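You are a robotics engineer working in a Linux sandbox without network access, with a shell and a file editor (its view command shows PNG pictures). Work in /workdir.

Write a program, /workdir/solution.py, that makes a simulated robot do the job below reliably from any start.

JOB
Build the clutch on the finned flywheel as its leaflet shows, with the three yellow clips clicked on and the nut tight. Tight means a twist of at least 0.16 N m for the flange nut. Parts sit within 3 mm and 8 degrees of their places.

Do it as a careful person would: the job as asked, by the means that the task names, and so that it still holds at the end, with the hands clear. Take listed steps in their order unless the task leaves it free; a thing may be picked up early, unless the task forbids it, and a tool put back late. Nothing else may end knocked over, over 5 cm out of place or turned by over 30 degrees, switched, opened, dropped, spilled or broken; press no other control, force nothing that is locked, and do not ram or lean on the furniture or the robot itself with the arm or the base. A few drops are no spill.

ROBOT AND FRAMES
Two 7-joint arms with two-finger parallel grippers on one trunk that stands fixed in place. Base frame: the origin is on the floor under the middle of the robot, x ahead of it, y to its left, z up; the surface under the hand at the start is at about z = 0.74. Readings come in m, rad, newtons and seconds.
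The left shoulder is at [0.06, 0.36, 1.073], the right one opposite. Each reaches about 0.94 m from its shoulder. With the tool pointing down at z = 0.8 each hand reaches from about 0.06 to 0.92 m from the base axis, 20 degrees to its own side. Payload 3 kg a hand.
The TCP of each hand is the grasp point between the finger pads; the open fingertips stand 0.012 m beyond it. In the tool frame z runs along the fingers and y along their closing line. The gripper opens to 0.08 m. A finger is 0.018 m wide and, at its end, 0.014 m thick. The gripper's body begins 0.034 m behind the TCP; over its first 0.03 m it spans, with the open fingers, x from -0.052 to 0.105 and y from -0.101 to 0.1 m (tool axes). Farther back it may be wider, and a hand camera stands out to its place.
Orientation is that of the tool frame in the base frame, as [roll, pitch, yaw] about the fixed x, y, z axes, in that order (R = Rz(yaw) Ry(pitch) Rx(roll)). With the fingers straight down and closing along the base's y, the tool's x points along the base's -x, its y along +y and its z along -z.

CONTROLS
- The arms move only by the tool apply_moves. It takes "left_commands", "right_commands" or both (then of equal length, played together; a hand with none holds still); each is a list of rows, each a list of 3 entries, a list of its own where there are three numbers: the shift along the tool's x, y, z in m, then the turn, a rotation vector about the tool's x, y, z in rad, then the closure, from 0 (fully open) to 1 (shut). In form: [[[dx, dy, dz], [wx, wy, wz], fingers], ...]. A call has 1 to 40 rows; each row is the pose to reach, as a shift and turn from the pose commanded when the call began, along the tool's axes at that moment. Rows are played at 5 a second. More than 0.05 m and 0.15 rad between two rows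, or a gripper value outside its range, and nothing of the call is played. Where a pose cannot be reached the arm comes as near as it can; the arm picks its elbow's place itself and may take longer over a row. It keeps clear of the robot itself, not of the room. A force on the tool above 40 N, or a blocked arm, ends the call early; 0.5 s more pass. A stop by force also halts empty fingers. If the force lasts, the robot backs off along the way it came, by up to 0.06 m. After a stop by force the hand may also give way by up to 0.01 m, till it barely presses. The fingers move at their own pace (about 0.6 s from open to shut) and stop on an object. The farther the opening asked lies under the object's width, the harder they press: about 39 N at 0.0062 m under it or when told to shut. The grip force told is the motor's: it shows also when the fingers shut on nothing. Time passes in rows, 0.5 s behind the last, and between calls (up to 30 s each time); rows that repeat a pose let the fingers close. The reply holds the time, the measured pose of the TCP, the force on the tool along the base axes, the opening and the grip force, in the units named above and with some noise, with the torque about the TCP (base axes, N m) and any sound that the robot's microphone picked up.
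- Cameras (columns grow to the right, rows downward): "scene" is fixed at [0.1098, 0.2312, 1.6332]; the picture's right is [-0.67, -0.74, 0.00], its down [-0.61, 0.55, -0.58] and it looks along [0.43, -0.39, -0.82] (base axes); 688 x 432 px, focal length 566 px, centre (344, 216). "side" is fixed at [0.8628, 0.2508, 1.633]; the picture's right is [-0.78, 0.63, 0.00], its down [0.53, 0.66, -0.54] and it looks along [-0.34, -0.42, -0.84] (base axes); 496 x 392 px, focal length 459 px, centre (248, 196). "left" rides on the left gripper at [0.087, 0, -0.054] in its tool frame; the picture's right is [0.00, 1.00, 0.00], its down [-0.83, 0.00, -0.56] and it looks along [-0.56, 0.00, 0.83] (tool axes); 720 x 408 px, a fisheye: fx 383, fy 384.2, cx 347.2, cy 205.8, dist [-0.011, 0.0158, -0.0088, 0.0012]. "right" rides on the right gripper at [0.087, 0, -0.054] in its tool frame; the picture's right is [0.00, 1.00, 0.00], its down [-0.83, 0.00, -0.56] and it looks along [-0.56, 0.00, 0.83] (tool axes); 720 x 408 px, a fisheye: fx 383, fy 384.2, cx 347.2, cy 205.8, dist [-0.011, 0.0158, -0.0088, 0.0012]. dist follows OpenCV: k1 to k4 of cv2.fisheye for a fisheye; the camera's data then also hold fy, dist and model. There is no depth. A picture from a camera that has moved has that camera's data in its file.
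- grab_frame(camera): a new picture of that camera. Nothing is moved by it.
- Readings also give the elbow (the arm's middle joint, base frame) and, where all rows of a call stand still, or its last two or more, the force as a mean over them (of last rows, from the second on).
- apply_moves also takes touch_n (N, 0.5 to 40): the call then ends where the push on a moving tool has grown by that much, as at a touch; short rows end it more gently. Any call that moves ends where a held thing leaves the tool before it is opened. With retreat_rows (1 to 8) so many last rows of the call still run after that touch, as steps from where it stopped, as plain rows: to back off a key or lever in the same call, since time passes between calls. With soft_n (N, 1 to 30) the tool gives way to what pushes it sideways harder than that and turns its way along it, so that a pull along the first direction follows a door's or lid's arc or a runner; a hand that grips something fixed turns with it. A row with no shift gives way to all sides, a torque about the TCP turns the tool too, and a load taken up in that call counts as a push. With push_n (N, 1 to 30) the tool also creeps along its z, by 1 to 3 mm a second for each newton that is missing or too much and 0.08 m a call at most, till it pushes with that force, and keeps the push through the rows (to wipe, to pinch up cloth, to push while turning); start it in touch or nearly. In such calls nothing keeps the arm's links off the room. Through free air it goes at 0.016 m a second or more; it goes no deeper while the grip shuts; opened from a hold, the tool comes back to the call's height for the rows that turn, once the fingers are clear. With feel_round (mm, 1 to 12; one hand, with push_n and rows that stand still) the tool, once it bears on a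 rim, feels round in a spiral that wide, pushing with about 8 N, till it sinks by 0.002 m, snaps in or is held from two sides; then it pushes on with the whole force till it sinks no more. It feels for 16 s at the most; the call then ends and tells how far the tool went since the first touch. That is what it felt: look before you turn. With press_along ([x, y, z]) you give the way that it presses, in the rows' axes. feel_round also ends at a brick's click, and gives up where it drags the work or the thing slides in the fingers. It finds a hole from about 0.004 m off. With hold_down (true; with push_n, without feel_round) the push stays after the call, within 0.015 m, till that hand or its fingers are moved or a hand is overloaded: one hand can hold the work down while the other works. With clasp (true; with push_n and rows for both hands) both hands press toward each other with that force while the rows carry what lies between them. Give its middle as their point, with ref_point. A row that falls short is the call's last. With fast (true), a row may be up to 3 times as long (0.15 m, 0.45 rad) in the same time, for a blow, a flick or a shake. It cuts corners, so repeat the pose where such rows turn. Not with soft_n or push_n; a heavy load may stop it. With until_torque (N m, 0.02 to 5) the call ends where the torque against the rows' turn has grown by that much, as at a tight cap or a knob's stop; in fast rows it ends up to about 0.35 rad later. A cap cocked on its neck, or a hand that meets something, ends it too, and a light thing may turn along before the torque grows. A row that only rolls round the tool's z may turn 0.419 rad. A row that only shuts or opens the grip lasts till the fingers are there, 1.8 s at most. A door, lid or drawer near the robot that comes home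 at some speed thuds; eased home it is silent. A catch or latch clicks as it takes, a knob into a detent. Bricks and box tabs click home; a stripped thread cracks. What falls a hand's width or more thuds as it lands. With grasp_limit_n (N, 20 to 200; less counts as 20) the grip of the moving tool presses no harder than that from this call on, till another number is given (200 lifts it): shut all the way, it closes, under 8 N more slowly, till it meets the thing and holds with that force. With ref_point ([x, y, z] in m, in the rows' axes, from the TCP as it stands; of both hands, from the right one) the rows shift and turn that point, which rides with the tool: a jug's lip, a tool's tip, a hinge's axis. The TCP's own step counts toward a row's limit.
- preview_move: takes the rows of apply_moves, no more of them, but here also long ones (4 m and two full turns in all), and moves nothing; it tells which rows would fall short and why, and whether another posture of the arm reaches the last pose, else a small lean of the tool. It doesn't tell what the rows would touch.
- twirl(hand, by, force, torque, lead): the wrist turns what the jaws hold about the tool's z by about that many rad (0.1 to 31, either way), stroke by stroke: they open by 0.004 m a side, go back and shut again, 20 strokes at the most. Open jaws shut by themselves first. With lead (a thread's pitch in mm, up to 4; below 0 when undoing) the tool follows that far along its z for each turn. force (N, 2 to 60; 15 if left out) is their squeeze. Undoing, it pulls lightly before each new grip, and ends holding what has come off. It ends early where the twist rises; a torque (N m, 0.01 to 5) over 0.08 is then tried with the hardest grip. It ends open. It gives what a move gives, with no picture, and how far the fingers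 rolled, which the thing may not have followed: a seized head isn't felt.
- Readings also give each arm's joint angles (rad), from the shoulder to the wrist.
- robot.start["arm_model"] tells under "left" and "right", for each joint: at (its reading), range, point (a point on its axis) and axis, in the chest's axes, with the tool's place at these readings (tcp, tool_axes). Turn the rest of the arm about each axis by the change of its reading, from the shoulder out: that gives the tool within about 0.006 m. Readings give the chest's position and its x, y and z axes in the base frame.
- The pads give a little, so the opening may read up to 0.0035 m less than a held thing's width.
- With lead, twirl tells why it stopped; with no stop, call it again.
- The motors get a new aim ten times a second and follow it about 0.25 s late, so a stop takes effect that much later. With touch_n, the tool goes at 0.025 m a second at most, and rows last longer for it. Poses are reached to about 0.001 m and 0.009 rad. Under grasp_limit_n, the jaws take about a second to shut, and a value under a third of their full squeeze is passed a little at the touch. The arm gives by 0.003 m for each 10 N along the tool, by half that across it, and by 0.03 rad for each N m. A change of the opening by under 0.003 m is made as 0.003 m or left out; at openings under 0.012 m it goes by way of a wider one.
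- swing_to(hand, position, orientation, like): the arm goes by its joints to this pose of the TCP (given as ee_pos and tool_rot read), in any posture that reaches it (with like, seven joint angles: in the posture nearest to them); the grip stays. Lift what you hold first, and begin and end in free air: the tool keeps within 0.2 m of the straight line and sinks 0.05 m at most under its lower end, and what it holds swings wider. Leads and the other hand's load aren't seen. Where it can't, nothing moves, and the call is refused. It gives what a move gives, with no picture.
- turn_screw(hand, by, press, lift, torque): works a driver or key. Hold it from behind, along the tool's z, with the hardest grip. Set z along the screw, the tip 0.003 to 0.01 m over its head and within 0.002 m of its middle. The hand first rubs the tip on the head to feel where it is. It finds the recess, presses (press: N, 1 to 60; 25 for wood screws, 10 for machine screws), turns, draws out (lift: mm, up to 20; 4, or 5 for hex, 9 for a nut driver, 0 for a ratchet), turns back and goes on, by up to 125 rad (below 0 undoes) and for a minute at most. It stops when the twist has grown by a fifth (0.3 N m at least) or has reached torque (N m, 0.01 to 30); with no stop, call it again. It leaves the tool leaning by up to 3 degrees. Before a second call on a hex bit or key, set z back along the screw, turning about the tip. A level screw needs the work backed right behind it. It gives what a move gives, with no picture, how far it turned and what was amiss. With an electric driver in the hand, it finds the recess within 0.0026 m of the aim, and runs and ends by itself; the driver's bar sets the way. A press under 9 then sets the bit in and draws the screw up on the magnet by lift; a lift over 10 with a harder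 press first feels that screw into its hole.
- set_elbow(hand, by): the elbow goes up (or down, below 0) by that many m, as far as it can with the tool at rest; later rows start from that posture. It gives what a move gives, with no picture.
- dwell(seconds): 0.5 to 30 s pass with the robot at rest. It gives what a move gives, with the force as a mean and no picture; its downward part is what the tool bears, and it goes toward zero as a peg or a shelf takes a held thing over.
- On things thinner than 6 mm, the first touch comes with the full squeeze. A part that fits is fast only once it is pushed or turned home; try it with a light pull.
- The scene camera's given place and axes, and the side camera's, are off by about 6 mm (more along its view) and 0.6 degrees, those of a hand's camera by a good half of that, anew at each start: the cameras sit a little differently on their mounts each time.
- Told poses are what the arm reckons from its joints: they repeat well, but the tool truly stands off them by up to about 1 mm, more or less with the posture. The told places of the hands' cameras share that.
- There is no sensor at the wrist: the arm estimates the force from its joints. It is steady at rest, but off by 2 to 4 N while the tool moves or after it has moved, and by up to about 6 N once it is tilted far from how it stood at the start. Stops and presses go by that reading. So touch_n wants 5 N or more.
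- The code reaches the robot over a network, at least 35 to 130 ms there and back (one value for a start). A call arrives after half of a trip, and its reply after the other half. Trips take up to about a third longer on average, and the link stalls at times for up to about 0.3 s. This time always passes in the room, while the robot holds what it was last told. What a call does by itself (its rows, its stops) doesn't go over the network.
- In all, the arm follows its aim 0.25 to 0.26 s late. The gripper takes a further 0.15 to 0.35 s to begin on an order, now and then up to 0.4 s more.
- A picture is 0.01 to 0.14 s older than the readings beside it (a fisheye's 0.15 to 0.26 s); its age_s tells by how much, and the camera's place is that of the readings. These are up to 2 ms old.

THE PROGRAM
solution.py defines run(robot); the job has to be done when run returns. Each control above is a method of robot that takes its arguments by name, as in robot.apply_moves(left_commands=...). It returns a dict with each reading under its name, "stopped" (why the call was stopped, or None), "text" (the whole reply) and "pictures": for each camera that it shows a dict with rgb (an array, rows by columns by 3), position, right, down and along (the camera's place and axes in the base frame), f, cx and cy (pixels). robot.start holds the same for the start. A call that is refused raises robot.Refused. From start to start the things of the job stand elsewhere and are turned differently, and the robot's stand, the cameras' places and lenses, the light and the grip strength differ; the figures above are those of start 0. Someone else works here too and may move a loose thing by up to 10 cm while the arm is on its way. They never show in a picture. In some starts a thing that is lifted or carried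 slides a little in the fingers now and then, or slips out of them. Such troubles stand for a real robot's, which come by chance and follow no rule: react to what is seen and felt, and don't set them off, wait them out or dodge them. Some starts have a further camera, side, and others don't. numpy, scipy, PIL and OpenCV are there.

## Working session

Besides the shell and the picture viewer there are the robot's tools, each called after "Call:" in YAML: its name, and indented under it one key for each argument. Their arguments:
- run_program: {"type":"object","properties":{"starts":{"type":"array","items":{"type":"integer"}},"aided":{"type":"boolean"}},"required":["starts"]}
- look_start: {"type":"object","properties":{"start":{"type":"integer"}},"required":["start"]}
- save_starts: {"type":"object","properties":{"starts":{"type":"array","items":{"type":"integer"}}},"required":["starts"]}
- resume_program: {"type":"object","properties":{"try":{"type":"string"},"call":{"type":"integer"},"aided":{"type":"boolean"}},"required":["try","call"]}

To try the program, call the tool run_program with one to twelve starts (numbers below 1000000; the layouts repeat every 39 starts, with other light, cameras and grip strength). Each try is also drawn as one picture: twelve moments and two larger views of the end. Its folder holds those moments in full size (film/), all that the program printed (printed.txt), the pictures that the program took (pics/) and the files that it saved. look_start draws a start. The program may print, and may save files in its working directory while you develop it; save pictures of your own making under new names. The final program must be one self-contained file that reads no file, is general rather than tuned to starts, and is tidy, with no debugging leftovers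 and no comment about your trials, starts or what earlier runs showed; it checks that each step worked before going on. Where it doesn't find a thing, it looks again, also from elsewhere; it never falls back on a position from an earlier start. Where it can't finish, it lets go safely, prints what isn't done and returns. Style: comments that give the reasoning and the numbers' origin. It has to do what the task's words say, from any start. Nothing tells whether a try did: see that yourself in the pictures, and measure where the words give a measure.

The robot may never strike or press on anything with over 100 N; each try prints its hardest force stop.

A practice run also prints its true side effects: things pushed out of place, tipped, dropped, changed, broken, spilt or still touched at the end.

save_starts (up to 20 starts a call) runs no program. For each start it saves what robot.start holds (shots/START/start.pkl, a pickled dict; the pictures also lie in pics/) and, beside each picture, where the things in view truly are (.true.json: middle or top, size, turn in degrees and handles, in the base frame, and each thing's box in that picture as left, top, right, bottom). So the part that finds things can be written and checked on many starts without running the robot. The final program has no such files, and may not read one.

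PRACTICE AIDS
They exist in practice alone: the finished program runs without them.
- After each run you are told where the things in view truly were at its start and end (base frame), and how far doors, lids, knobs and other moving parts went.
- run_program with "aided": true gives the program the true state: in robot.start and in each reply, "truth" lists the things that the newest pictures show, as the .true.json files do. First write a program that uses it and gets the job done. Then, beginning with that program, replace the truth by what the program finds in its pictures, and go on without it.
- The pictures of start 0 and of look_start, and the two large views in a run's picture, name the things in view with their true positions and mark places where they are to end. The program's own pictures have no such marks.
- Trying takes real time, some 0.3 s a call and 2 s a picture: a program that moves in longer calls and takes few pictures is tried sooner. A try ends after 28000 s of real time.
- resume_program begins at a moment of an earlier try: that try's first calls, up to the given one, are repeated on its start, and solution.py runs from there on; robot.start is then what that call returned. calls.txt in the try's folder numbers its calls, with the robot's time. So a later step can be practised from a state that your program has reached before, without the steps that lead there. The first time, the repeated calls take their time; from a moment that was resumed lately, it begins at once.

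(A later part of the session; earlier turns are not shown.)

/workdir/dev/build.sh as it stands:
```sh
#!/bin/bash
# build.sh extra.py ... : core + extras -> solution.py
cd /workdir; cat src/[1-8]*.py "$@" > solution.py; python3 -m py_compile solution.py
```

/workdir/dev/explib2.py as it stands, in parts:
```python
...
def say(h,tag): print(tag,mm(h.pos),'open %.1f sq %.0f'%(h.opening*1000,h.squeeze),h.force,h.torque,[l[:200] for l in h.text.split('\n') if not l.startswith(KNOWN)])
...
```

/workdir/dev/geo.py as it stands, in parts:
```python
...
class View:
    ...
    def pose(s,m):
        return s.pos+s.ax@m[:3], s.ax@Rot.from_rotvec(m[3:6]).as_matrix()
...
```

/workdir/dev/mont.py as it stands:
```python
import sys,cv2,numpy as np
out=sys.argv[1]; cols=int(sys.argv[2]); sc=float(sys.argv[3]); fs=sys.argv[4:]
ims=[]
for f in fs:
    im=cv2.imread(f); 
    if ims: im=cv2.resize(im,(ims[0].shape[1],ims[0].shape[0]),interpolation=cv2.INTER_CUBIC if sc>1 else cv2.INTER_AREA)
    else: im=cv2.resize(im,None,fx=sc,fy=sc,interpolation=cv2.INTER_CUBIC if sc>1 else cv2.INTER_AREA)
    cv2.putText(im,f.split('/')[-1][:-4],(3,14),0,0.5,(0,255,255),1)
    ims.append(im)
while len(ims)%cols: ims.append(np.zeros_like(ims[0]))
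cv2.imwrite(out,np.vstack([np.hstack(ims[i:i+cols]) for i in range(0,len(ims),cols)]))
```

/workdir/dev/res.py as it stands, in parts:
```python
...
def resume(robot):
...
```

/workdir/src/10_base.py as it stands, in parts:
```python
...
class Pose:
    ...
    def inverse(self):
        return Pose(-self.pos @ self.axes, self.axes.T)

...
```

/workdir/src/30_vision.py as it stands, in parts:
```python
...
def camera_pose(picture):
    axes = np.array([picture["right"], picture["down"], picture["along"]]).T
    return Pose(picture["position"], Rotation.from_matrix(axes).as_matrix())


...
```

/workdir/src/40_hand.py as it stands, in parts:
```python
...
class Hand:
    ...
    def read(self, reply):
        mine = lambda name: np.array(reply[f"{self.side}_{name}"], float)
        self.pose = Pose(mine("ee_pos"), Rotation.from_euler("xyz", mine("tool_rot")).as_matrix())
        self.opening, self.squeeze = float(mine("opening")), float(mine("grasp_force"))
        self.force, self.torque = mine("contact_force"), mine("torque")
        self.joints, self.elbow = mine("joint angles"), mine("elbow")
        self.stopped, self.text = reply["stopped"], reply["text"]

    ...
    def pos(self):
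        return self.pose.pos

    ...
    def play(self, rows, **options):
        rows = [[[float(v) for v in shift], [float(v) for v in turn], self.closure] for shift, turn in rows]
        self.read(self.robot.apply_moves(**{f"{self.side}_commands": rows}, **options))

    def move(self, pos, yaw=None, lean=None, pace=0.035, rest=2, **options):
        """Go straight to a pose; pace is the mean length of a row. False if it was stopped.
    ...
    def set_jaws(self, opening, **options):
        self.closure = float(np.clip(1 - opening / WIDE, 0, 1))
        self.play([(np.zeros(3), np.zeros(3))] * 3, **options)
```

Call:
resume_program:
  try: "014_start0"
  call: 504
  aided: true

```text
start 0: the program ran to its end; ended at 742 s after 50 calls; force stops 0; side effects: none; picture: runs/015_start0/film.png
truly, at the start (base frame, m): finned flywheel middle [0.431, -0.136, 0.776], turned -100.0 degrees; copper shim middle [0.595, 0.086, 0.756], turned -90.0 degrees; clutch shoe middle [0.563, -0.233, 0.746], turned -167.0 degrees; copper shim middle [0.591, 0.052, 0.751], turned -98.0 degrees; clutch shoe middle [0.666, -0.113, 0.746], turned 10.0 degrees; copper shim middle [0.594, 0.01, 0.747], turned -93.0 degrees; clutch shoe middle [0.465, 0.036, 0.746], turned -29.0 degrees; bronze bush middle [0.549, -0.318, 0.756], turned -179.0 degrees; clutch drum middle [0.708, -0.422, 0.76], turned -175.0 degrees; pivot clip middle [0.72, -0.232, 0.744], turned 33.0 degrees; pivot clip middle [0.783, -0.221, 0.744], turned 154.0 degrees; pivot clip middle [0.535, -0.074, 0.744], turned 118.0 degrees; flange nut middle [0.691, -0.046, 0.747], turned 120.0 degrees; valve cap middle [0.595, 0.281, 0.751], turned -90.0 degrees; valve cap middle [0.595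, 0.353, 0.751], turned -90.0 degrees; inlet strainer middle [0.68, 0.32, 0.766], turned -90.0 degrees
truly, at the end (base frame, m): finned flywheel middle [0.431, -0.135, 0.776], turned 113.0 degrees; clutch shoe middle [0.42, -0.155, 0.768], turned -156.0 degrees; clutch shoe middle [0.453, -0.135, 0.768], turned -36.0 degrees; clutch shoe middle [0.419, -0.116, 0.768], turned 85.0 degrees; bronze bush middle [0.431, -0.136, 0.786], turned 38.0 degrees; clutch drum middle [0.43, -0.136, 0.782], turned 42.0 degrees; pivot clip middle [0.451, -0.151, 0.778], turned -77.0 degrees; pivot clip middle [0.434, -0.11, 0.778], turned 20.0 degrees; flange nut middle [0.431, -0.135, 0.809], turned -6.0 degrees; valve cap middle [0.595, 0.425, 0.751], turned -90.0 degrees; valve cap middle [0.595, 0.353, 0.751], turned -90.0 degrees; valve cap middle [0.595, 0.281, 0.751], turned -90.0 degrees; sealing ring middle [0.68, 0.415, 0.757], turned -90.0 degrees; inlet strainer middle [0.68, 0.32, 0.766], turned -90.0 degrees
[('wheel', [0.43, -0.134, 0.776], -112.0, 0), ('e nut', [0.43, -0.134, 0.81], 72.0, 0)]
stroke 1.05 total 1.05 t0 0.14 [ 430.  -135.6  821.2] open 18.4 sq 39 [-3.4 -2.4  2.8] [0.1  0.04 0.03] []
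[('wheel', [0.43, -0.135, 0.776], -112.0, 0), ('e nut', [0.43, -0.135, 0.81], 12.0, 0)]
stroke 1.06 total 2.11 t0 0.13 [ 430.4 -135.2  820.5] open 18.4 sq 39 [-0.6 -0.4 -0.6] [0.07 0.18 0.14] []
[('wheel', [0.43, -0.134, 0.776], -112.0, 0), ('e nut', [0.43, -0.134, 0.81], -48.0, 0)]
stroke 1.06 total 3.17 t0 0.14 [ 430.5 -135.5  820.5] open 18.4 sq 39 [-0.1 -0.3  0.9] [0.16 0.19 0.05] []
[('wheel', [0.43, -0.135, 0.776], -113.0, 0), ('e nut', [0.43, -0.135, 0.81], -108.0, 0)]
stroke 1.05 total 4.22 t0 0.03 [ 430.7 -135.6  820.5] open 18.4 sq 40 [0.3 0.3 0.4] [-0.05  0.22  0.06] []
[('wheel', [0.43, -0.135, 0.776], -114.0, 0), ('e nut', [0.43, -0.135, 0.81], -168.0, 0)]
stroke 1.05 total 5.27 t0 0.01 [ 430.8 -135.2  820.5] open 18.4 sq 39 [0.1 0.  0.6] [0.02 0.13 0.17] []
[('wheel', [0.431, -0.135, 0.776], -115.0, 0), ('e nut', [0.431, -0.135, 0.809], 133.0, 0)]
stroke 1.05 total 6.32 t0 -0.07 [ 430.5 -135.1  819.8] open 18.4 sq 39 [ 0.1  0.5 -0.1] [ 0.11 -0.09  0.29] []
[('wheel', [0.431, -0.135, 0.776], -167.0, 0), ('e nut', [0.431, -0.135, 0.809], 74.0, 0)]
drag [ 430.5 -135.   819.8] open 18.4 sq 39 [ 0.8 -0.3  0.4] [-0.07 -0.01  0.19] []
[('wheel', [0.431, -0.135, 0.776], -173.0, 0), ('e nut', [0.431, -0.135, 0.809], 68.0, 0)]
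drag [ 430.7 -134.9  819.8] open 18.4 sq 40 [-0.6  0.4 -0.1] [0.21 0.11 0.1 ] []
[('wheel', [0.431, -0.135, 0.776], -179.0, 0), ('e nut', [0.431, -0.135, 0.809], 62.0, 0)]
drag [ 430.7 -134.8  819.8] open 18.4 sq 39 [-0.5  0.2  0.8] [-0.04  0.04  0.21] []
[('wheel', [0.431, -0.135, 0.776], 176.0, 0), ('e nut', [0.431, -0.135, 0.809], 57.0, 0)]
drag [ 430.9 -135.1  819.8] open 18.4 sq 39 [-0.1 -1.5  0.5] [0.09 0.18 0.13] []
[('wheel', [0.431, -0.135, 0.776], 170.0, 0), ('e nut', [0.431, -0.135, 0.809], 51.0, 0)]
open [ 430.9 -135.1  819.8] open 28.4 sq 0 [ 0.  -0.1  0.2] [ 0.01  0.18 -0.01] []
free [ 430.7 -135.1  820. ] open 28.4 sq 0 [ 0.3 -0.3  0.1] [0.07 0.11 0.11] []
free [ 430.5 -134.9  819.9] open 28.4 sq 0 [ 0.7  0.6 -0.1] [-0.06  0.24  0.06] []
free [ 430.8 -135.5  820. ] open 28.4 sq 0 [-0.1  0.3 -0.3] [-0.04  0.17  0.07] []
twirl [ 430.6 -135.1  819.5] open 29.5 sq 0 [ 0.4 -0.1 -0.2] [0.03 0.05 0.05] ['fingers rolled: 0.995', 'strokes: 1']
[('wheel', [0.431, -0.135, 0.776], 113.0, 0), ('e nut', [0.431, -0.135, 0.809], -6.0, 0)]
```

```bash
cd /workdir; cut -c1-230 runs/015_start0/printed.txt | tail -n +2 | head -70; tail -32 runs/015_start0/calls.txt | tr '\n' ';'
```

```text
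start [ 430.6 -135.4  821.1] open 28.4 sq 0 [-0.2  0.  -1.4] [0.11 0.08 0.1 ] []
-1.3965910242084072 [ 0.642  0.204 -0.087  2.615  0.065  0.323  1.892] [('wheel', [0.43, -0.134, 0.776], -112.0, 0), ('e nut', [0.43, -0.134, 0.81], 72.0, 0)]
stroke 1.05 total 1.05 t0 0.14 [ 430.  -135.6  821.2] open 18.4 sq 39 [-3.4 -2.4  2.8] [0.1  0.04 0.03] []
[('wheel', [0.43, -0.135, 0.776], -112.0, 0), ('e nut', [0.43, -0.135, 0.81], 12.0, 0)]
stroke 1.06 total 2.11 t0 0.13 [ 430.4 -135.2  820.5] open 18.4 sq 39 [-0.6 -0.4 -0.6] [0.07 0.18 0.14] []
[('wheel', [0.43, -0.134, 0.776], -112.0, 0), ('e nut', [0.43, -0.134, 0.81], -48.0, 0)]
stroke 1.06 total 3.17 t0 0.14 [ 430.5 -135.5  820.5] open 18.4 sq 39 [-0.1 -0.3  0.9] [0.16 0.19 0.05] []
[('wheel', [0.43, -0.135, 0.776], -113.0, 0), ('e nut', [0.43, -0.135, 0.81], -108.0, 0)]
stroke 1.05 total 4.22 t0 0.03 [ 430.7 -135.6  820.5] open 18.4 sq 40 [0.3 0.3 0.4] [-0.05  0.22  0.06] []
[('wheel', [0.43, -0.135, 0.776], -114.0, 0), ('e nut', [0.43, -0.135, 0.81], -168.0, 0)]
stroke 1.05 total 5.27 t0 0.01 [ 430.8 -135.2  820.5] open 18.4 sq 39 [0.1 0.  0.6] [0.02 0.13 0.17] []
[('wheel', [0.431, -0.135, 0.776], -115.0, 0), ('e nut', [0.431, -0.135, 0.809], 133.0, 0)]
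stroke 1.05 total 6.32 t0 -0.07 [ 430.5 -135.1  819.8] open 18.4 sq 39 [ 0.1  0.5 -0.1] [ 0.11 -0.09  0.29] []
[('wheel', [0.431, -0.135, 0.776], -167.0, 0), ('e nut', [0.431, -0.135, 0.809], 74.0, 0)]
drag [ 430.5 -135.   819.8] open 18.4 sq 39 [ 0.8 -0.3  0.4] [-0.07 -0.01  0.19] []
[('wheel', [0.431, -0.135, 0.776], -173.0, 0), ('e nut', [0.431, -0.135, 0.809], 68.0, 0)]
drag [ 430.7 -134.9  819.8] open 18.4 sq 40 [-0.6  0.4 -0.1] [0.21 0.11 0.1 ] []
[('wheel', [0.431, -0.135, 0.776], -179.0, 0), ('e nut', [0.431, -0.135, 0.809], 62.0, 0)]
drag [ 430.7 -134.8  819.8] open 18.4 sq 39 [-0.5  0.2  0.8] [-0.04  0.04  0.21] []
[('wheel', [0.431, -0.135, 0.776], 176.0, 0), ('e nut', [0.431, -0.135, 0.809], 57.0, 0)]
drag [ 430.9 -135.1  819.8] open 18.4 sq 39 [-0.1 -1.5  0.5] [0.09 0.18 0.13] []
[('wheel', [0.431, -0.135, 0.776], 170.0, 0), ('e nut', [0.431, -0.135, 0.809], 51.0, 0)]
open [ 430.9 -135.1  819.8] open 28.4 sq 0 [ 0.  -0.1  0.2] [ 0.01  0.18 -0.01] []
free [ 430.7 -135.1  820. ] open 28.4 sq 0 [ 0.3 -0.3  0.1] [0.07 0.11 0.11] []
free [ 430.5 -134.9  819.9] open 28.4 sq 0 [ 0.7  0.6 -0.1] [-0.06  0.24  0.06] []
free [ 430.8 -135.5  820. ] open 28.4 sq 0 [-0.1  0.3 -0.3] [-0.04  0.17  0.07] []
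twirl [ 430.6 -135.1  819.5] open 29.5 sq 0 [ 0.4 -0.1 -0.2] [0.03 0.05 0.05] ['fingers rolled: 0.995', 'strokes: 1']
[('wheel', [0.431, -0.135, 0.776], 113.0, 0), ('e nut', [0.431, -0.135, 0.809], -6.0, 0)]
523 697.5 s grab_frame;524 698.9 s apply_moves;525 700.1 s apply_moves;526 701.7 s apply_moves;527 705.0 s apply_moves;528 705.1 s grab_frame;529 706.7 s apply_moves;530 707.9 s apply_moves;531 709.2 s apply_moves;532 712.6 s apply_moves;533 712.6 s grab_frame;534 714.2 s apply_moves;535 715.5 s apply_moves;536 717.1 s apply_moves;537 722.0 s apply_moves;538 722.1 s grab_frame;539 722.2 s grab_frame;540 723.8 s apply_moves;541 723.9 s grab_frame;542 725.5 s apply_moves;543 725.5 s grab_frame;544 727.2 s apply_moves;545 727.2 s grab_frame;546 728.8 s apply_moves;547 728.9 s grab_frame;548 730.3 s apply_moves;549 731.4 s apply_moves;550 732.6 s apply_moves;551 733.8 s apply_moves;552 735.1 s apply_moves;553 741.8 s twirl;554 741.9 s grab_frame;
```

```bash
cd /workdir; cat > dev/exp8.py <<'EOF'
def truth(robot):
    t={t['name'][-5:]:t for t in robot.grab_frame(camera='right')['truth']}
    return t['wheel']['yaw'],t['e nut']['yaw'],(t['e nut']['yaw']-t['wheel']['yaw'])%360,t['e nut']['centre'],t[' drum']['yaw']
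def run(robot):
  try:
    L,A=resume(robot); Z=np.zeros(3); A.closure=1.0; say(A,'start'); print(A.yaw,A.joints,truth(robot))
    for F in (6,12,18,24,30):
        A.set_jaws(0.028); A.play([(Z,[0,0,-np.pi/3*i/4]) for i in range(1,5)]); A.set_jaws(0.0); say(A,'grip')
        for j in range(4):
            A.play([(Z,Z)]*6+[(Z,[0,0,np.pi/12*i/8]) for i in range(1,9)],push_n=F,until_torque=1.0); say(A,'F %d'%F)
            if j in (0,3): print(truth(robot))
        A.read(robot.dwell(seconds=0.5)); say(A,'dwell')
    A.set_jaws(0.028); say(A,'open'); print(truth(robot))
    for j in range(4):
        A.play([(Z,[0,0,0.1*i/3]) for i in range(1,4)]); say(A,'free')
  except SystemExit: pass
EOF
dev/build.sh dev/explib2.py dev/res.py dev/exp8.py
```

```text
(no output)
```

Call:
resume_program:
  try: "015_start0"
  call: 537
  aided: true

```text
start 0: the program ran to its end; ended at 829 s after 59 calls; force stops 1, the hardest at 46 N; side effects: clutch drum is still touched; clutch nut is still touched; picture: runs/016_start0/film.png
truly, at the start (base frame, m): finned flywheel middle [0.431, -0.136, 0.776], turned -100.0 degrees; copper shim middle [0.595, 0.086, 0.756], turned -90.0 degrees; clutch shoe middle [0.563, -0.233, 0.746], turned -167.0 degrees; copper shim middle [0.591, 0.052, 0.751], turned -98.0 degrees; clutch shoe middle [0.666, -0.113, 0.746], turned 10.0 degrees; copper shim middle [0.594, 0.01, 0.747], turned -93.0 degrees; clutch shoe middle [0.465, 0.036, 0.746], turned -29.0 degrees; bronze bush middle [0.549, -0.318, 0.756], turned -179.0 degrees; clutch drum middle [0.708, -0.422, 0.76], turned -175.0 degrees; pivot clip middle [0.72, -0.232, 0.744], turned 33.0 degrees; pivot clip middle [0.783, -0.221, 0.744], turned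 154.0 degrees; pivot clip middle [0.535, -0.074, 0.744], turned 118.0 degrees; flange nut middle [0.691, -0.046, 0.747], turned 120.0 degrees; valve cap middle [0.595, 0.281, 0.751], turned -90.0 degrees; valve cap middle [0.595, 0.353, 0.751], turned -90.0 degrees; inlet strainer middle [0.68, 0.32, 0.766], turned -90.0 degrees
truly, at the end (base frame, m): finned flywheel middle [0.432, -0.132, 0.776], turned 69.0 degrees; clutch shoe middle [0.411, -0.139, 0.768], turned 160.0 degrees; clutch shoe middle [0.448, -0.148, 0.768], turned -79.0 degrees; clutch shoe middle [0.437, -0.111, 0.768], turned 41.0 degrees; bronze bush middle [0.432, -0.133, 0.786], turned -9.0 degrees; clutch drum middle [0.432, -0.133, 0.782], turned 2.0 degrees; pivot clip middle [0.408, -0.123, 0.778], turned 7.0 degrees; pivot clip middle [0.452, -0.116, 0.778], turned -24.0 degrees; flange nut middle [0.432, -0.132, 0.809], turned -61.0 degrees; valve cap middle [0.595, 0.425, 0.751], turned -90.0 degrees; valve cap middle [0.595, 0.353, 0.751], turned -90.0 degrees; valve cap middle [0.595, 0.281, 0.751], turned -90.0 degrees; sealing ring middle [0.68, 0.415, 0.757], turned -90.0 degrees; inlet strainer middle [0.68, 0.32, 0.766], turned -90.0 degrees
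  0.43] []
F 12 [ 432.  -134.5  817.8] open 18.4 sq 39 [ 0.8 -0.8 10.2] [-0.04  0.27  0.42] []
(82.0, -44.0, 234.0, [0.432, -0.135, 0.809], 9.0)
dwell [ 432.  -134.5  817.8] open 18.4 sq 40 [ 0.6 -0.8 10.5] [-0.02  0.25  0.32] []
grip [ 431.3 -135.2  814.1] open 25.6 sq 38 [-0.6 -0.1  4.3] [0.05 0.07 0.14] []
F 18 [ 432.5 -135.4  814. ] open 25.2 sq 39 [-0.2 -3.1 15. ] [-0.21  0.23  0.41] []
(82.0, -45.0, 233.0, [0.432, -0.135, 0.809], 9.0)
F 18 [ 433.3 -135.3  813.9] open 25.6 sq 38 [ 0.5 -4.6 20.9] [-0.38  0.12  0.33] []
F 18 [ 432.6 -135.4  813.9] open 25.2 sq 39 [-0.2 -1.6 16.7] [-0.22  0.3   0.16] []
F 18 [ 432.2 -134.2  813.9] open 25.2 sq 39 [-0.2  0.5 16.3] [-0.13  0.35  0.62] []
(71.0, -57.0, 232.0, [0.432, -0.132, 0.809], -2.0)
dwell [ 432.2 -134.3  813.9] open 25.2 sq 39 [-0.3  1.6 16.9] [-0.25  0.25  0.49] []
grip [ 431.9 -133.3  814. ] open 25.6 sq 39 [-2.3  1.5 16.6] [0.03 0.31 0.09] []
F 24 [ 434.6 -134.7  813.7] open 25.6 sq 39 [ 3.3 -3.2 23.4] [-0.28  0.33  0.27] []
(71.0, -57.0, 232.0, [0.432, -0.133, 0.809], 1.0)
F 24 [ 433.9 -135.2  813.9] open 25.2 sq 39 [-0.5 -4.8 25.3] [-0.24  0.31  0.51] []
F 24 [ 433.3 -135.8  814. ] open 25.6 sq 39 [-0.6 -6.1 24.7] [-0.17  0.37  0.38] []
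F 24 [ 432.5 -135.5  813.8] open 25.2 sq 39 [-2.9 -4.  23.3] [-0.01  0.35  0.4 ] []
(70.0, -59.0, 231.0, [0.432, -0.133, 0.809], -1.0)
dwell [ 432.5 -135.5  813.8] open 25.2 sq 39 [-3.  -3.5 23.8] [-0.02  0.37  0.33] []
grip [ 431.9 -132.8  813.9] open 25.2 sq 39 [-4.1  2.  21.9] [-0.05  0.23  0.12] []
F 30 [ 434.5 -134.3  813.9] open 25.6 sq 39 [ 1.7 -4.5 30.5] [-0.42  0.25  0.39] []
(70.0, -59.0, 231.0, [0.432, -0.133, 0.809], 4.0)
F 30 [ 434.6 -135.2  813.7] open 25.2 sq 39 [ 1.3 -7.6 32.1] [-0.27  0.41  0.43] []
F 30 [ 433.7 -135.4  813.9] open 25.6 sq 39 [-0.6 -6.  29.3] [-0.21  0.4   0.44] []
F 30 [ 432.8 -134.8  813.7] open 25.2 sq 39 [-0.8 -8.7 31.6] [-0.04  0.32  0.4 ] []
(69.0, -61.0, 230.0, [0.432, -0.132, 0.809], 3.0)
dwell [ 432.8 -134.7  813.7] open 25.2 sq 39 [-0.7 -8.8 31.7] [-0.04  0.35  0.35] []
open [ 432.3 -135.   813.8] open 28.1 sq 0 [0.5 0.1 0.6] [-0.03  0.1   0.1 ] []
(69.0, -61.0, 230.0, [0.432, -0.133, 0.809], 3.0)
free [ 433.3 -135.5  814.1] open 28.4 sq 1 [-0.6 -5.4 29.7] [-0.02  0.53  0.22] []
free [ 433.1 -135.7  814.1] open 28.8 sq 2 [-2.8 -5.9 31. ] [-0.16  0.43  0.39] []
free [ 432.9 -135.8  814. ] open 28.8 sq 3 [-2.  -8.4 32.8] [-0.03  0.29  0.22] []
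free [ 432.8 -135.   814.1] open 28.8 sq 3 [-4.  -5.3 34.8] [0.03 0.19 0.27] []
```

```bash
cd /workdir; cut -c1-230 runs/016_start0/printed.txt | tail -n +2 | head -34
```

```text
start [ 430.8 -135.1  819.7] open 18.4 sq 39 [0.2 0.6 0.1] [ 0.1  -0.04  0.26] []
-1.3455783198888736 [ 0.637  0.209 -0.08   2.613  0.079  0.319  1.829] (-167.0, 74.0, 241.0, [0.431, -0.135, 0.809], 122.0)
grip [ 430.7 -134.9  819.7] open 18.4 sq 39 [-1.3  2.5 -0.2] [-0.04  0.21  0.03] []
F 6 [ 431.3 -135.2  819.5] open 18.4 sq 39 [-0.7 -2.   5.5] [0.12 0.15 0.33] []
(180.0, 59.0, 239.0, [0.432, -0.135, 0.809], 108.0)
F 6 [ 431.4 -135.2  819.2] open 18.4 sq 39 [ 1.1 -1.8  6.4] [0.08 0.2  0.39] []
F 6 [ 431.2 -135.   819. ] open 18.4 sq 39 [0.3 1.7 7.4] [-0.23  0.06  0.23] []
F 6 [ 431.4 -135.3  818.7] open 18.4 sq 39 [ 0.4 -0.7  7.1] [0.02 0.06 0.37] []
(137.0, 15.0, 238.0, [0.431, -0.136, 0.809], 65.0)
dwell [ 431.4 -135.3  818.7] open 18.4 sq 39 [ 0.3 -0.4  7. ] [0.08 0.08 0.26] []
grip [ 430.5 -135.4  817.9] open 22.3 sq 0 [-0.4  0.1  0.6] [ 0.09 -0.1   0.03] ['stopped in row 1 (right hand): the force on the tool passed its limit at 46 N (the readings are from after the stop); the commanded pose is now the 
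F 12 [ 432.3 -134.3  817.9] open 18.4 sq 39 [ 1.  -3.6 10.5] [0.11 0.17 0.43] []
(124.0, 0.0, 236.0, [0.432, -0.134, 0.809], 52.0)
F 12 [ 431.9 -134.4  817.9] open 18.4 sq 39 [-0.1 -2.6 12.5] [-0.16  0.24  0.45] []
F 12 [ 432.2 -134.4  817.8] open 18.4 sq 39 [-1.7  0.  12.2] [-0.12  0.14  0.43] []
F 12 [ 432.  -134.5  817.8] open 18.4 sq 39 [ 0.8 -0.8 10.2] [-0.04  0.27  0.42] []
(82.0, -44.0, 234.0, [0.432, -0.135, 0.809], 9.0)
dwell [ 432.  -134.5  817.8] open 18.4 sq 40 [ 0.6 -0.8 10.5] [-0.02  0.25  0.32] []
grip [ 431.3 -135.2  814.1] open 25.6 sq 38 [-0.6 -0.1  4.3] [0.05 0.07 0.14] []
F 18 [ 432.5 -135.4  814. ] open 25.2 sq 39 [-0.2 -3.1 15. ] [-0.21  0.23  0.41] []
(82.0, -45.0, 233.0, [0.432, -0.135, 0.809], 9.0)
F 18 [ 433.3 -135.3  813.9] open 25.6 sq 38 [ 0.5 -4.6 20.9] [-0.38  0.12  0.33] []
F 18 [ 432.6 -135.4  813.9] open 25.2 sq 39 [-0.2 -1.6 16.7] [-0.22  0.3   0.16] []
F 18 [ 432.2 -134.2  813.9] open 25.2 sq 39 [-0.2  0.5 16.3] [-0.13  0.35  0.62] []
(71.0, -57.0, 232.0, [0.432, -0.132, 0.809], -2.0)
dwell [ 432.2 -134.3  813.9] open 25.2 sq 39 [-0.3  1.6 16.9] [-0.25  0.25  0.49] []
grip [ 431.9 -133.3  814. ] open 25.6 sq 39 [-2.3  1.5 16.6] [0.03 0.31 0.09] []
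F 24 [ 434.6 -134.7  813.7] open 25.6 sq 39 [ 3.3 -3.2 23.4] [-0.28  0.33  0.27] []
(71.0, -57.0, 232.0, [0.432, -0.133, 0.809], 1.0)
F 24 [ 433.9 -135.2  813.9] open 25.2 sq 39 [-0.5 -4.8 25.3] [-0.24  0.31  0.51] []
F 24 [ 433.3 -135.8  814. ] open 25.6 sq 39 [-0.6 -6.1 24.7] [-0.17  0.37  0.38] []
F 24 [ 432.5 -135.5  813.8] open 25.2 sq 39 [-2.9 -4.  23.3] [-0.01  0.35  0.4 ] []
(70.0, -59.0, 231.0, [0.432, -0.133, 0.809], -1.0)
dwell [ 432.5 -135.5  813.8] open 25.2 sq 39 [-3.  -3.5 23.8] [-0.02  0.37  0.33] []
```

```bash
cd /workdir; df -h . | tail -1; cat > tmp/lay.py <<'EOF'
import json,glob,numpy as np
np.set_printoptions(suppress=True,linewidth=200)
def things(s):
    out={}
    for f in glob.glob(f'/workdir/shots/{s}/pics/*.true.json'):
        for t in json.load(open(f))['things']: out[(t['name'],tuple(t['centre']))]=t
    return list(out.values())
if __name__=='__main__':
  for s in range(39):
    T=things(s); g=lambda n:[t for t in T if t['name']==n]
    cap=sorted(g('valve cap'),key=lambda t:t['centre'][1]); 
    f=g('finned flywheel')[0]['centre']; r=lambda c,y:round(np.hypot(c[0]-0.06,c[1]-y),2)
    sh=sorted(g('copper shim'),key=lambda t:t['centre'][1])
    print(s,'fw',f[:2],r(f,-0.36),r(f,0.36),'dx',round(cap[0]['centre'][0]-0.595,3) if cap else None,'|',[(t['centre'][0],t['centre'][1],int(t['centre'][2]*1000-740),t['tilt']) for t in sh],r(sh[0]['centre'],-0.36) if sh else '',r(sh[-1]['centre'],0.36) if sh else '')
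EOF
python3 tmp/lay.py
cat > dev/exp9.py <<'EOF'
import json
def run(robot):
    np.set_printoptions(suppress=True,linewidth=200)
    L,R=Hand(robot,'left'),Hand(robot,'right'); info={'views':[]}; things={}
    def shot(h):
        rep=robot.grab_frame(camera=h.side); pic=rep['pictures'][h.side]
        for t in rep['truth']: things[(t['name'],tuple(np.round(t['centre'],2)))]=t
        m=h.pose.inverse()@camera_pose(pic)
        info['views'].append(dict(side=h.side,opening=h.opening,told=(m.pos.tolist(),m.axes.tolist()),elbow=h.elbow.tolist(),joints=h.joints.tolist(),stopped=h.stopped))
    xs=(0.37,0.51,0.64,0.77)
    R.move(np.array([0.37,-0.35,0.99]),0.0,0.0)
    for x in xs[::-1]: L.move(np.array([x,0.17,0.99]),0.0,0.0); shot(L)
    L.move(np.array([0.33,0.40,1.08]))
    for y,order in ((-0.35,xs),(-0.09,xs[::-1])):
        for x in order: R.move(np.array([x,y,0.99])); shot(R)
    info['things']=list(things.values()); json.dump(info,open('info.json','w'))
EOF
dev/build.sh dev/exp9.py
```

```text
/dev/vda        252G  2.0G   80G   3% /
0 fw [0.431, -0.136] 0.43 0.62 dx 0.0 | [(0.594, 0.01, 7, 0), (0.591, 0.052, 11, 35), (0.595, 0.086, 16, 0)] 0.65 0.6
1 fw [0.654, -0.106] 0.65 0.75 dx 0.0 | [(0.595, -0.006, 16, 0), (0.595, 0.055, 7, 0), (0.595, 0.086, 16, 0)] 0.64 0.6
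2 fw [0.468, -0.159] 0.45 0.66 dx 0.0 | [(0.595, -0.006, 16, 0), (0.595, 0.04, 16, 0), (0.595, 0.086, 16, 0)] 0.64 0.6
3 fw [0.636, -0.13] 0.62 0.76 dx 0.0 | [(0.595, -0.006, 16, 0), (0.595, 0.04, 16, 0), (0.595, 0.086, 16, 0)] 0.64 0.6
4 fw [0.629, -0.13] 0.61 0.75 dx 0.0 | [(0.595, -0.006, 16, 0), (0.595, 0.04, 16, 0), (0.595, 0.086, 16, 0)] 0.64 0.6
5 fw [0.611, -0.135] 0.6 0.74 dx 0.0 | [(0.595, -0.006, 16, 0), (0.597, 0.04, 16, 0), (0.595, 0.086, 16, 0)] 0.64 0.6
6 fw [0.628, -0.127] 0.61 0.75 dx 0.0 | [(0.595, -0.006, 16, 0), (0.6, 0.04, 16, 0), (0.595, 0.086, 16, 0)] 0.64 0.6
7 fw [0.633, -0.13] 0.62 0.75 dx 0.0 | [(0.601, 0.009, 7, 0), (0.595, 0.04, 16, 0), (0.595, 0.086, 16, 0)] 0.65 0.6
8 fw [0.575, -0.166] 0.55 0.74 dx 0.0 | [(0.598, -0.056, 16, 0), (0.591, 0.004, 7, 0), (0.595, 0.036, 16, 0)] 0.62 0.63
9 fw [0.784, -0.006] 0.81 0.81 dx 0.05 | [(0.645, -0.006, 16, 0), (0.645, 0.04, 16, 0), (0.645, 0.086, 16, 0)] 0.68 0.65
10 fw [0.643, -0.252] 0.59 0.85 dx 0.0 | [(0.59, -0.105, 16, 0), (0.6, -0.041, 7, 0), (0.595, -0.014, 16, 0)] 0.59 0.65
11 fw [0.719, -0.23] 0.67 0.88 dx 0.05 | [(0.645, -0.056, 16, 0), (0.645, -0.01, 16, 0), (0.644, 0.021, 7, 0)] 0.66 0.68
12 fw [0.679, -0.15] 0.65 0.8 dx 0.05 | [(0.645, -0.006, 16, 0), (0.645, 0.04, 16, 0), (0.645, 0.086, 16, 0)] 0.68 0.65
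13 fw [0.487, -0.302] 0.43 0.79 dx 0.05 | [(0.65, 0.006, 11, 35), (0.645, 0.04, 16, 0), (0.645, 0.086, 16, 0)] 0.69 0.65
14 fw [0.548, -0.263] 0.5 0.79 dx 0.05 | [(0.645, -0.106, 16, 0), (0.645, -0.06, 16, 0), (0.645, -0.014, 16, 0)] 0.64 0.69
15 fw [0.459, -0.076] 0.49 0.59 dx 0.0 | [(0.595, -0.006, 16, 0), (0.595, 0.04, 16, 0), (0.595, 0.086, 16, 0)] 0.64 0.6
16 fw [0.624, -0.105] 0.62 0.73 dx 0.1 | [(0.696, 0.009, 7, 0), (0.697, 0.054, 7, 0), (0.695, 0.086, 16, 0)] 0.74 0.69
17 fw [0.58, -0.146] 0.56 0.73 dx 0.05 | [(0.645, -0.006, 16, 0), (0.645, 0.04, 16, 0), (0.645, 0.086, 16, 0)] 0.68 0.65
18 fw [0.564, -0.082] 0.58 0.67 dx 0.1 | [(0.695, -0.006, 16, 0), (0.691, 0.029, 11, 35), (0.695, 0.086, 16, 0)] 0.73 0.69
19 fw [0.751, 0.176] 0.87 0.72 dx 0.0 | [(0.599, 0.008, 7, 0), (0.595, 0.04, 16, 0), (0.595, 0.086, 16, 0)] 0.65 0.6
20 fw [0.734, 0.008] 0.77 0.76 dx 0.0 | [(0.595, -0.006, 16, 0), (0.595, 0.04, 16, 0), (0.595, 0.086, 16, 0)] 0.64 0.6
21 fw [0.729, -0.16] 0.7 0.85 dx 0.05 | [(0.645, -0.006, 16, 0), (0.645, 0.04, 16, 0), (0.645, 0.086, 16, 0)] 0.68 0.65
22 fw [0.748, -0.07] 0.75 0.81 dx 0.0 | [(0.596, -0.006, 16, 0), (0.595, 0.039, 16, 0), (0.595, 0.086, 16, 0)] 0.64 0.6
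23 fw [0.551, -0.202] 0.52 0.75 dx 0.05 | [(0.645, -0.056, 16, 0), (0.645, -0.01, 16, 0), (0.645, 0.036, 16, 0)] 0.66 0.67
24 fw [0.705, -0.188] 0.67 0.85 dx 0.1 | [(0.695, -0.006, 16, 0), (0.695, 0.04, 16, 0), (0.695, 0.086, 16, 0)] 0.73 0.69
25 fw [0.574, -0.29] 0.52 0.83 dx 0.05 | [(0.645, -0.056, 16, 0), (0.645, -0.01, 16, 0), (0.645, 0.036, 16, 0)] 0.66 0.67
26 fw [0.739, -0.159] 0.71 0.85 dx 0.0 | [(0.595, -0.006, 16, 0), (0.595, 0.04, 16, 0), (0.595, 0.086, 16, 0)] 0.64 0.6
27 fw [0.667, -0.178] 0.63 0.81 dx 0.1 | [(0.695, -0.056, 16, 0), (0.695, -0.01, 16, 0), (0.695, 0.036, 16, 0)] 0.7 0.71
28 fw [0.638, -0.116] 0.63 0.75 dx 0.05 | [(0.645, -0.006, 16, 0), (0.645, 0.04, 16, 0), (0.645, 0.086, 16, 0)] 0.68 0.65
29 fw [0.651, -0.15] 0.63 0.78 dx 0.0 | [(0.595, -0.006, 16, 0), (0.592, 0.052, 11, 34), (0.589, 0.087, 16, 0)] 0.64 0.6
30 fw [0.681, -0.137] 0.66 0.8 dx 0.0 | [(0.595, -0.006, 16, 0), (0.595, 0.04, 16, 0), (0.595, 0.086, 16, 0)] 0.64 0.6
31 fw [0.535, -0.126] 0.53 0.68 dx 0.0 | [(0.595, -0.006, 16, 0), (0.595, 0.04, 16, 0), (0.595, 0.086, 16, 0)] 0.64 0.6
32 fw [0.66, -0.128] 0.64 0.77 dx 0.0 | [(0.595, -0.006, 16, 0), (0.595, 0.04, 16, 0), (0.595, 0.086, 16, 0)] 0.64 0.6
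33 fw [0.446, -0.098] 0.47 0.6 dx 0.0 | [(0.595, -0.006, 16, 0), (0.595, 0.04, 16, 0), (0.595, 0.086, 16, 0)] 0.64 0.6
34 fw [0.491, -0.025] 0.55 0.58 dx 0.0 | [(0.595, -0.006, 16, 0), (0.595, 0.04, 16, 0), (0.595, 0.086, 16, 0)] 0.64 0.6
35 fw [0.64, -0.267] 0.59 0.85 dx None | [(0.745, -0.056, 16, 0), (0.745, -0.01, 16, 0), (0.745, 0.036, 16, 0)] 0.75 0.76
36 fw [0.634, -0.139] 0.62 0.76 dx 0.1 | [(0.695, -0.006, 16, 0), (0.695, 0.04, 16, 0), (0.693, 0.063, 7, 0)] 0.73 0.7
37 fw [0.425, -0.024] 0.5 0.53 dx 0.0 | [(0.595, -0.006, 16, 0), (0.595, 0.04, 16, 0), (0.595, 0.086, 16, 0)] 0.64 0.6
38 fw [0.456, -0.062] 0.5 0.58 dx 0.0 | [(0.59, 0.008, 7, 0), (0.595, 0.04, 16, 0), (0.595, 0.086, 16, 0)] 0.65 0.6
```

Call:
run_program:
  starts: [40,46,48,52]
  aided: true

```text
start 40: the program ran to its end; ended at 27 s after 26 calls; force stops 0; side effects: none; picture: runs/017_start40/film.png
truly, at the start (base frame, m): finned flywheel middle [0.654, -0.105, 0.776], turned -93.0 degrees; copper shim middle [0.595, 0.086, 0.756], turned -90.0 degrees; clutch shoe middle [0.747, 0.217, 0.746], turned 99.0 degrees; copper shim middle [0.595, 0.055, 0.747], turned -96.0 degrees; clutch shoe middle [0.511, 0.212, 0.746], turned -80.0 degrees; copper shim middle [0.595, -0.006, 0.756], turned -90.0 degrees; clutch shoe middle [0.659, 0.135, 0.746], turned 180.0 degrees; bronze bush middle [0.722, 0.05, 0.756], turned 17.0 degrees; clutch drum middle [0.472, -0.265, 0.76], turned -170.0 degrees; pivot clip middle [0.767, -0.072, 0.744], turned -21.0 degrees; pivot clip middle [0.598, -0.218, 0.744], turned -59.0 degrees; pivot clip middle [0.527, -0.176, 0.744], turned -166.0 degrees; flange nut middle [0.774, -0.212, 0.747], turned 44.0 degrees; valve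 cap middle [0.595, 0.281, 0.751], turned -90.0 degrees; valve cap middle [0.595, 0.353, 0.751], turned -90.0 degrees; inlet strainer middle [0.68, 0.32, 0.766], turned -90.0 degrees
truly, at the end (base frame, m): finned flywheel middle [0.654, -0.105, 0.776], turned -93.0 degrees; copper shim middle [0.595, 0.086, 0.756], turned -90.0 degrees; clutch shoe middle [0.747, 0.217, 0.746], turned 99.0 degrees; copper shim middle [0.595, 0.055, 0.747], turned -96.0 degrees; clutch shoe middle [0.511, 0.212, 0.746], turned -80.0 degrees; copper shim middle [0.595, -0.006, 0.756], turned -90.0 degrees; clutch shoe middle [0.659, 0.135, 0.746], turned 180.0 degrees; bronze bush middle [0.722, 0.05, 0.756], turned 17.0 degrees; clutch drum middle [0.472, -0.265, 0.76], turned -170.0 degrees; pivot clip middle [0.767, -0.072, 0.744], turned -21.0 degrees; pivot clip middle [0.598, -0.218, 0.744], turned -59.0 degrees; pivot clip middle [0.527, -0.176, 0.744], turned -166.0 degrees; flange nut middle [0.774, -0.212, 0.747], turned 44.0 degrees; valve cap middle [0.595, 0.425, 0.751], turned -90.0 degrees; valve cap middle [0.595, 0.353, 0.751], turned -90.0 degrees; valve cap middle [0.595, 0.281, 0.751], turned -90.0 degrees

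start 46: the program ran to its end; ended at 28 s after 26 calls; force stops 0; side effects: none; picture: runs/017_start46/film.png
truly, at the start (base frame, m): finned flywheel middle [0.633, -0.13, 0.776], turned 68.0 degrees; copper shim middle [0.595, 0.086, 0.756], turned -90.0 degrees; clutch shoe middle [0.744, -0.19, 0.746], turned 17.0 degrees; copper shim middle [0.595, 0.04, 0.756], turned -90.0 degrees; clutch shoe middle [0.718, 0.03, 0.746], turned 56.0 degrees; copper shim middle [0.601, 0.009, 0.747], turned -87.0 degrees; clutch shoe middle [0.613, 0.123, 0.746], turned -139.0 degrees; bronze bush middle [0.533, -0.113, 0.756], turned 19.0 degrees; clutch drum middle [0.691, -0.358, 0.76], turned -113.0 degrees; pivot clip middle [0.629, -0.237, 0.744], turned 54.0 degrees; pivot clip middle [0.454, -0.258, 0.744], turned 152.0 degrees; pivot clip middle [0.55, -0.277, 0.744], turned -138.0 degrees; flange nut middle [0.48, -0.002, 0.747], turned -44.0 degrees; valve cap middle [0.595, 0.281, 0.751], turned -90.0 degrees; valve cap middle [0.595, 0.353, 0.751], turned -90.0 degrees; inlet strainer middle [0.68, 0.32, 0.766], turned -90.0 degrees
truly, at the end (base frame, m): finned flywheel middle [0.633, -0.13, 0.776], turned 68.0 degrees; copper shim middle [0.595, 0.086, 0.756], turned -90.0 degrees; clutch shoe middle [0.744, -0.19, 0.746], turned 17.0 degrees; copper shim middle [0.595, 0.04, 0.756], turned -90.0 degrees; clutch shoe middle [0.718, 0.03, 0.746], turned 56.0 degrees; copper shim middle [0.601, 0.009, 0.747], turned -87.0 degrees; clutch shoe middle [0.613, 0.123, 0.746], turned -139.0 degrees; bronze bush middle [0.533, -0.113, 0.756], turned 19.0 degrees; clutch drum middle [0.691, -0.358, 0.76], turned -113.0 degrees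; pivot clip middle [0.629, -0.237, 0.744], turned 54.0 degrees; pivot clip middle [0.454, -0.258, 0.744], turned 152.0 degrees; pivot clip middle [0.55, -0.277, 0.744], turned -138.0 degrees; flange nut middle [0.48, -0.002, 0.747], turned -44.0 degrees; valve cap middle [0.595, 0.425, 0.751], turned -90.0 degrees; valve cap middle [0.595, 0.353, 0.751], turned -90.0 degrees; valve cap middle [0.595, 0.281, 0.751], turned -90.0 degrees

start 48: the program ran to its end; ended at 30 s after 26 calls; force stops 0; side effects: none; picture: runs/017_start48/film.png
truly, at the start (base frame, m): finned flywheel middle [0.784, -0.006, 0.776], turned 155.0 degrees; copper shim middle [0.645, 0.086, 0.756], turned -90.0 degrees; clutch shoe middle [0.501, -0.026, 0.746], turned -177.0 degrees; copper shim middle [0.645, 0.04, 0.756], turned -90.0 degrees; clutch shoe middle [0.714, 0.198, 0.746], turned 178.0 degrees; copper shim middle [0.645, -0.006, 0.756], turned -90.0 degrees; clutch shoe middle [0.575, 0.118, 0.746], turned -118.0 degrees; bronze bush middle [0.751, -0.313, 0.756], turned -3.0 degrees; clutch drum middle [0.6, -0.371, 0.76], turned -106.0 degrees; pivot clip middle [0.81, -0.298, 0.744], turned 117.0 degrees; pivot clip middle [0.63, -0.157, 0.744], turned 58.0 degrees; pivot clip middle [0.514, -0.25, 0.744], turned -86.0 degrees; flange nut middle [0.629, -0.104, 0.747], turned 101.0 degrees; valve cap middle [0.645, 0.281, 0.751], turned -90.0 degrees; inlet strainer middle [0.73, 0.32, 0.766], turned -90.0 degrees; valve cap middle [0.645, 0.353, 0.751], turned -90.0 degrees
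truly, at the end (base frame, m): finned flywheel middle [0.784, -0.006, 0.776], turned 155.0 degrees; copper shim middle [0.645, 0.086, 0.756], turned -90.0 degrees; clutch shoe middle [0.501, -0.026, 0.746], turned -177.0 degrees; copper shim middle [0.645, 0.04, 0.756], turned -90.0 degrees; clutch shoe middle [0.714, 0.198, 0.746], turned 178.0 degrees; copper shim middle [0.645, -0.006, 0.756], turned -90.0 degrees; clutch shoe middle [0.575, 0.118, 0.746], turned -118.0 degrees; bronze bush middle [0.751, -0.313, 0.756], turned -3.0 degrees; clutch drum middle [0.6, -0.371, 0.76], turned -106.0 degrees; pivot clip middle [0.81, -0.298, 0.744], turned 117.0 degrees; pivot clip middle [0.63, -0.157, 0.744], turned 58.0 degrees; pivot clip middle [0.514, -0.25, 0.744], turned -86.0 degrees; flange nut middle [0.629, -0.104, 0.747], turned 101.0 degrees

start 52: the program ran to its end; ended at 29 s after 26 calls; force stops 0; side effects: none; picture: runs/017_start52/film.png
truly, at the start (base frame, m): finned flywheel middle [0.487, -0.303, 0.776], turned -134.0 degrees; copper shim middle [0.645, 0.086, 0.756], turned -90.0 degrees; clutch shoe middle [0.817, 0.03, 0.746], turned -167.0 degrees; copper shim middle [0.645, 0.04, 0.756], turned -90.0 degrees; clutch shoe middle [0.582, 0.08, 0.746], turned -24.0 degrees; copper shim middle [0.65, 0.006, 0.751], turned -92.0 degrees; clutch shoe middle [0.747, 0.195, 0.746], turned 24.0 degrees; bronze bush middle [0.764, 0.093, 0.756], turned -61.0 degrees; clutch drum middle [0.528, -0.112, 0.76], turned -109.0 degrees; pivot clip middle [0.531, 0.007, 0.744], turned 125.0 degrees; pivot clip middle [0.844, -0.15, 0.744], turned 35.0 degrees; pivot clip middle [0.656, -0.466, 0.744], turned 61.0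 degrees; flange nut middle [0.723, -0.274, 0.747], turned 40.0 degrees; valve cap middle [0.645, 0.281, 0.751], turned -90.0 degrees; valve cap middle [0.645, 0.353, 0.751], turned -90.0 degrees
truly, at the end (base frame, m): finned flywheel middle [0.487, -0.303, 0.776], turned -134.0 degrees; copper shim middle [0.645, 0.086, 0.756], turned -90.0 degrees; clutch shoe middle [0.817, 0.03, 0.746], turned -167.0 degrees; copper shim middle [0.645, 0.04, 0.756], turned -90.0 degrees; clutch shoe middle [0.582, 0.08, 0.746], turned -24.0 degrees; copper shim middle [0.65, 0.006, 0.751], turned -92.0 degrees; clutch shoe middle [0.747, 0.195, 0.746], turned 24.0 degrees; bronze bush middle [0.764, 0.093, 0.756], turned -61.0 degrees; clutch drum middle [0.528, -0.112, 0.76], turned -109.0 degrees; pivot clip middle [0.531, 0.007, 0.744], turned 125.0 degrees; pivot clip middle [0.844, -0.15, 0.744], turned 35.0 degrees; pivot clip middle [0.656, -0.466, 0.744], turned 61.0 degrees; flange nut middle [0.723, -0.274, 0.747], turned 40.0 degrees
```

```bash
cd /workdir; ls runs; ls runs/*start40/pics
```

```text
002_start1
004_start0
005_start0
006_start0
007_start0
008_start0
009_start0
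010_start0
011_start0
012_start0
013_start0
014_start0
015_start0
016_start0
017_start40
017_start46
017_start48
017_start52
000_left.json
000_left.png
000_right.json
000_right.png
000_scene.json
000_scene.png
000_side.json
000_side.png
003_left.json
003_left.png
006_left.json
006_left.png
008_left.json
008_left.png
010_left.json
010_left.png
014_right.json
014_right.png
016_right.json
016_right.png
018_right.json
018_right.png
021_right.json
021_right.png
023_right.json
023_right.png
025_right.json
025_right.png
028_right.json
028_right.png
030_right.json
030_right.png
```

```bash
cd /workdir; python3 dev/mont.py tmp/m.png 4 0.55 $(ls runs/017_start52/pics/0{0[1-9],[1-9]?}_*.png); python3 -c "
import json; d=json.load(open('runs/017_start52/info.json'))
import numpy as np
for v in d['views']: print(v['side'],np.round(np.array(v['told'][0])*1000,2),np.round(v['elbow'],2),v['stopped'])"
```

```text
left [ 85.6   -0.21 -52.7 ] [0.31 0.29 1.27] None
left [ 85.7    0.09 -53.1 ] [0.22 0.31 1.36] None
left [ 86.    -0.31 -53.1 ] [0.12 0.34 1.39] None
left [ 85.6   -0.11 -52.8 ] [-0.    0.38  1.39] None
right [ 86.2   -0.22 -54.  ] [-0.07 -0.36  1.37] None
right [ 86.3   -0.22 -54.4 ] [ 0.09 -0.36  1.4 ] None
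right [ 86.2   -0.32 -54.2 ] [ 0.2  -0.36  1.37] None
right [ 86.41  -0.42 -53.93] [ 0.3  -0.36  1.29] None
right [ 8.63e+01 -2.00e-02 -5.38e+01] [ 0.33 -0.26  1.24] None
right [ 85.8   -0.52 -54.  ] [ 0.23 -0.29  1.34] None
right [ 86.3   -0.12 -54.  ] [ 0.14 -0.31  1.39] None
right [ 86.2   -0.22 -54.  ] [ 0.04 -0.35  1.4 ] None
```

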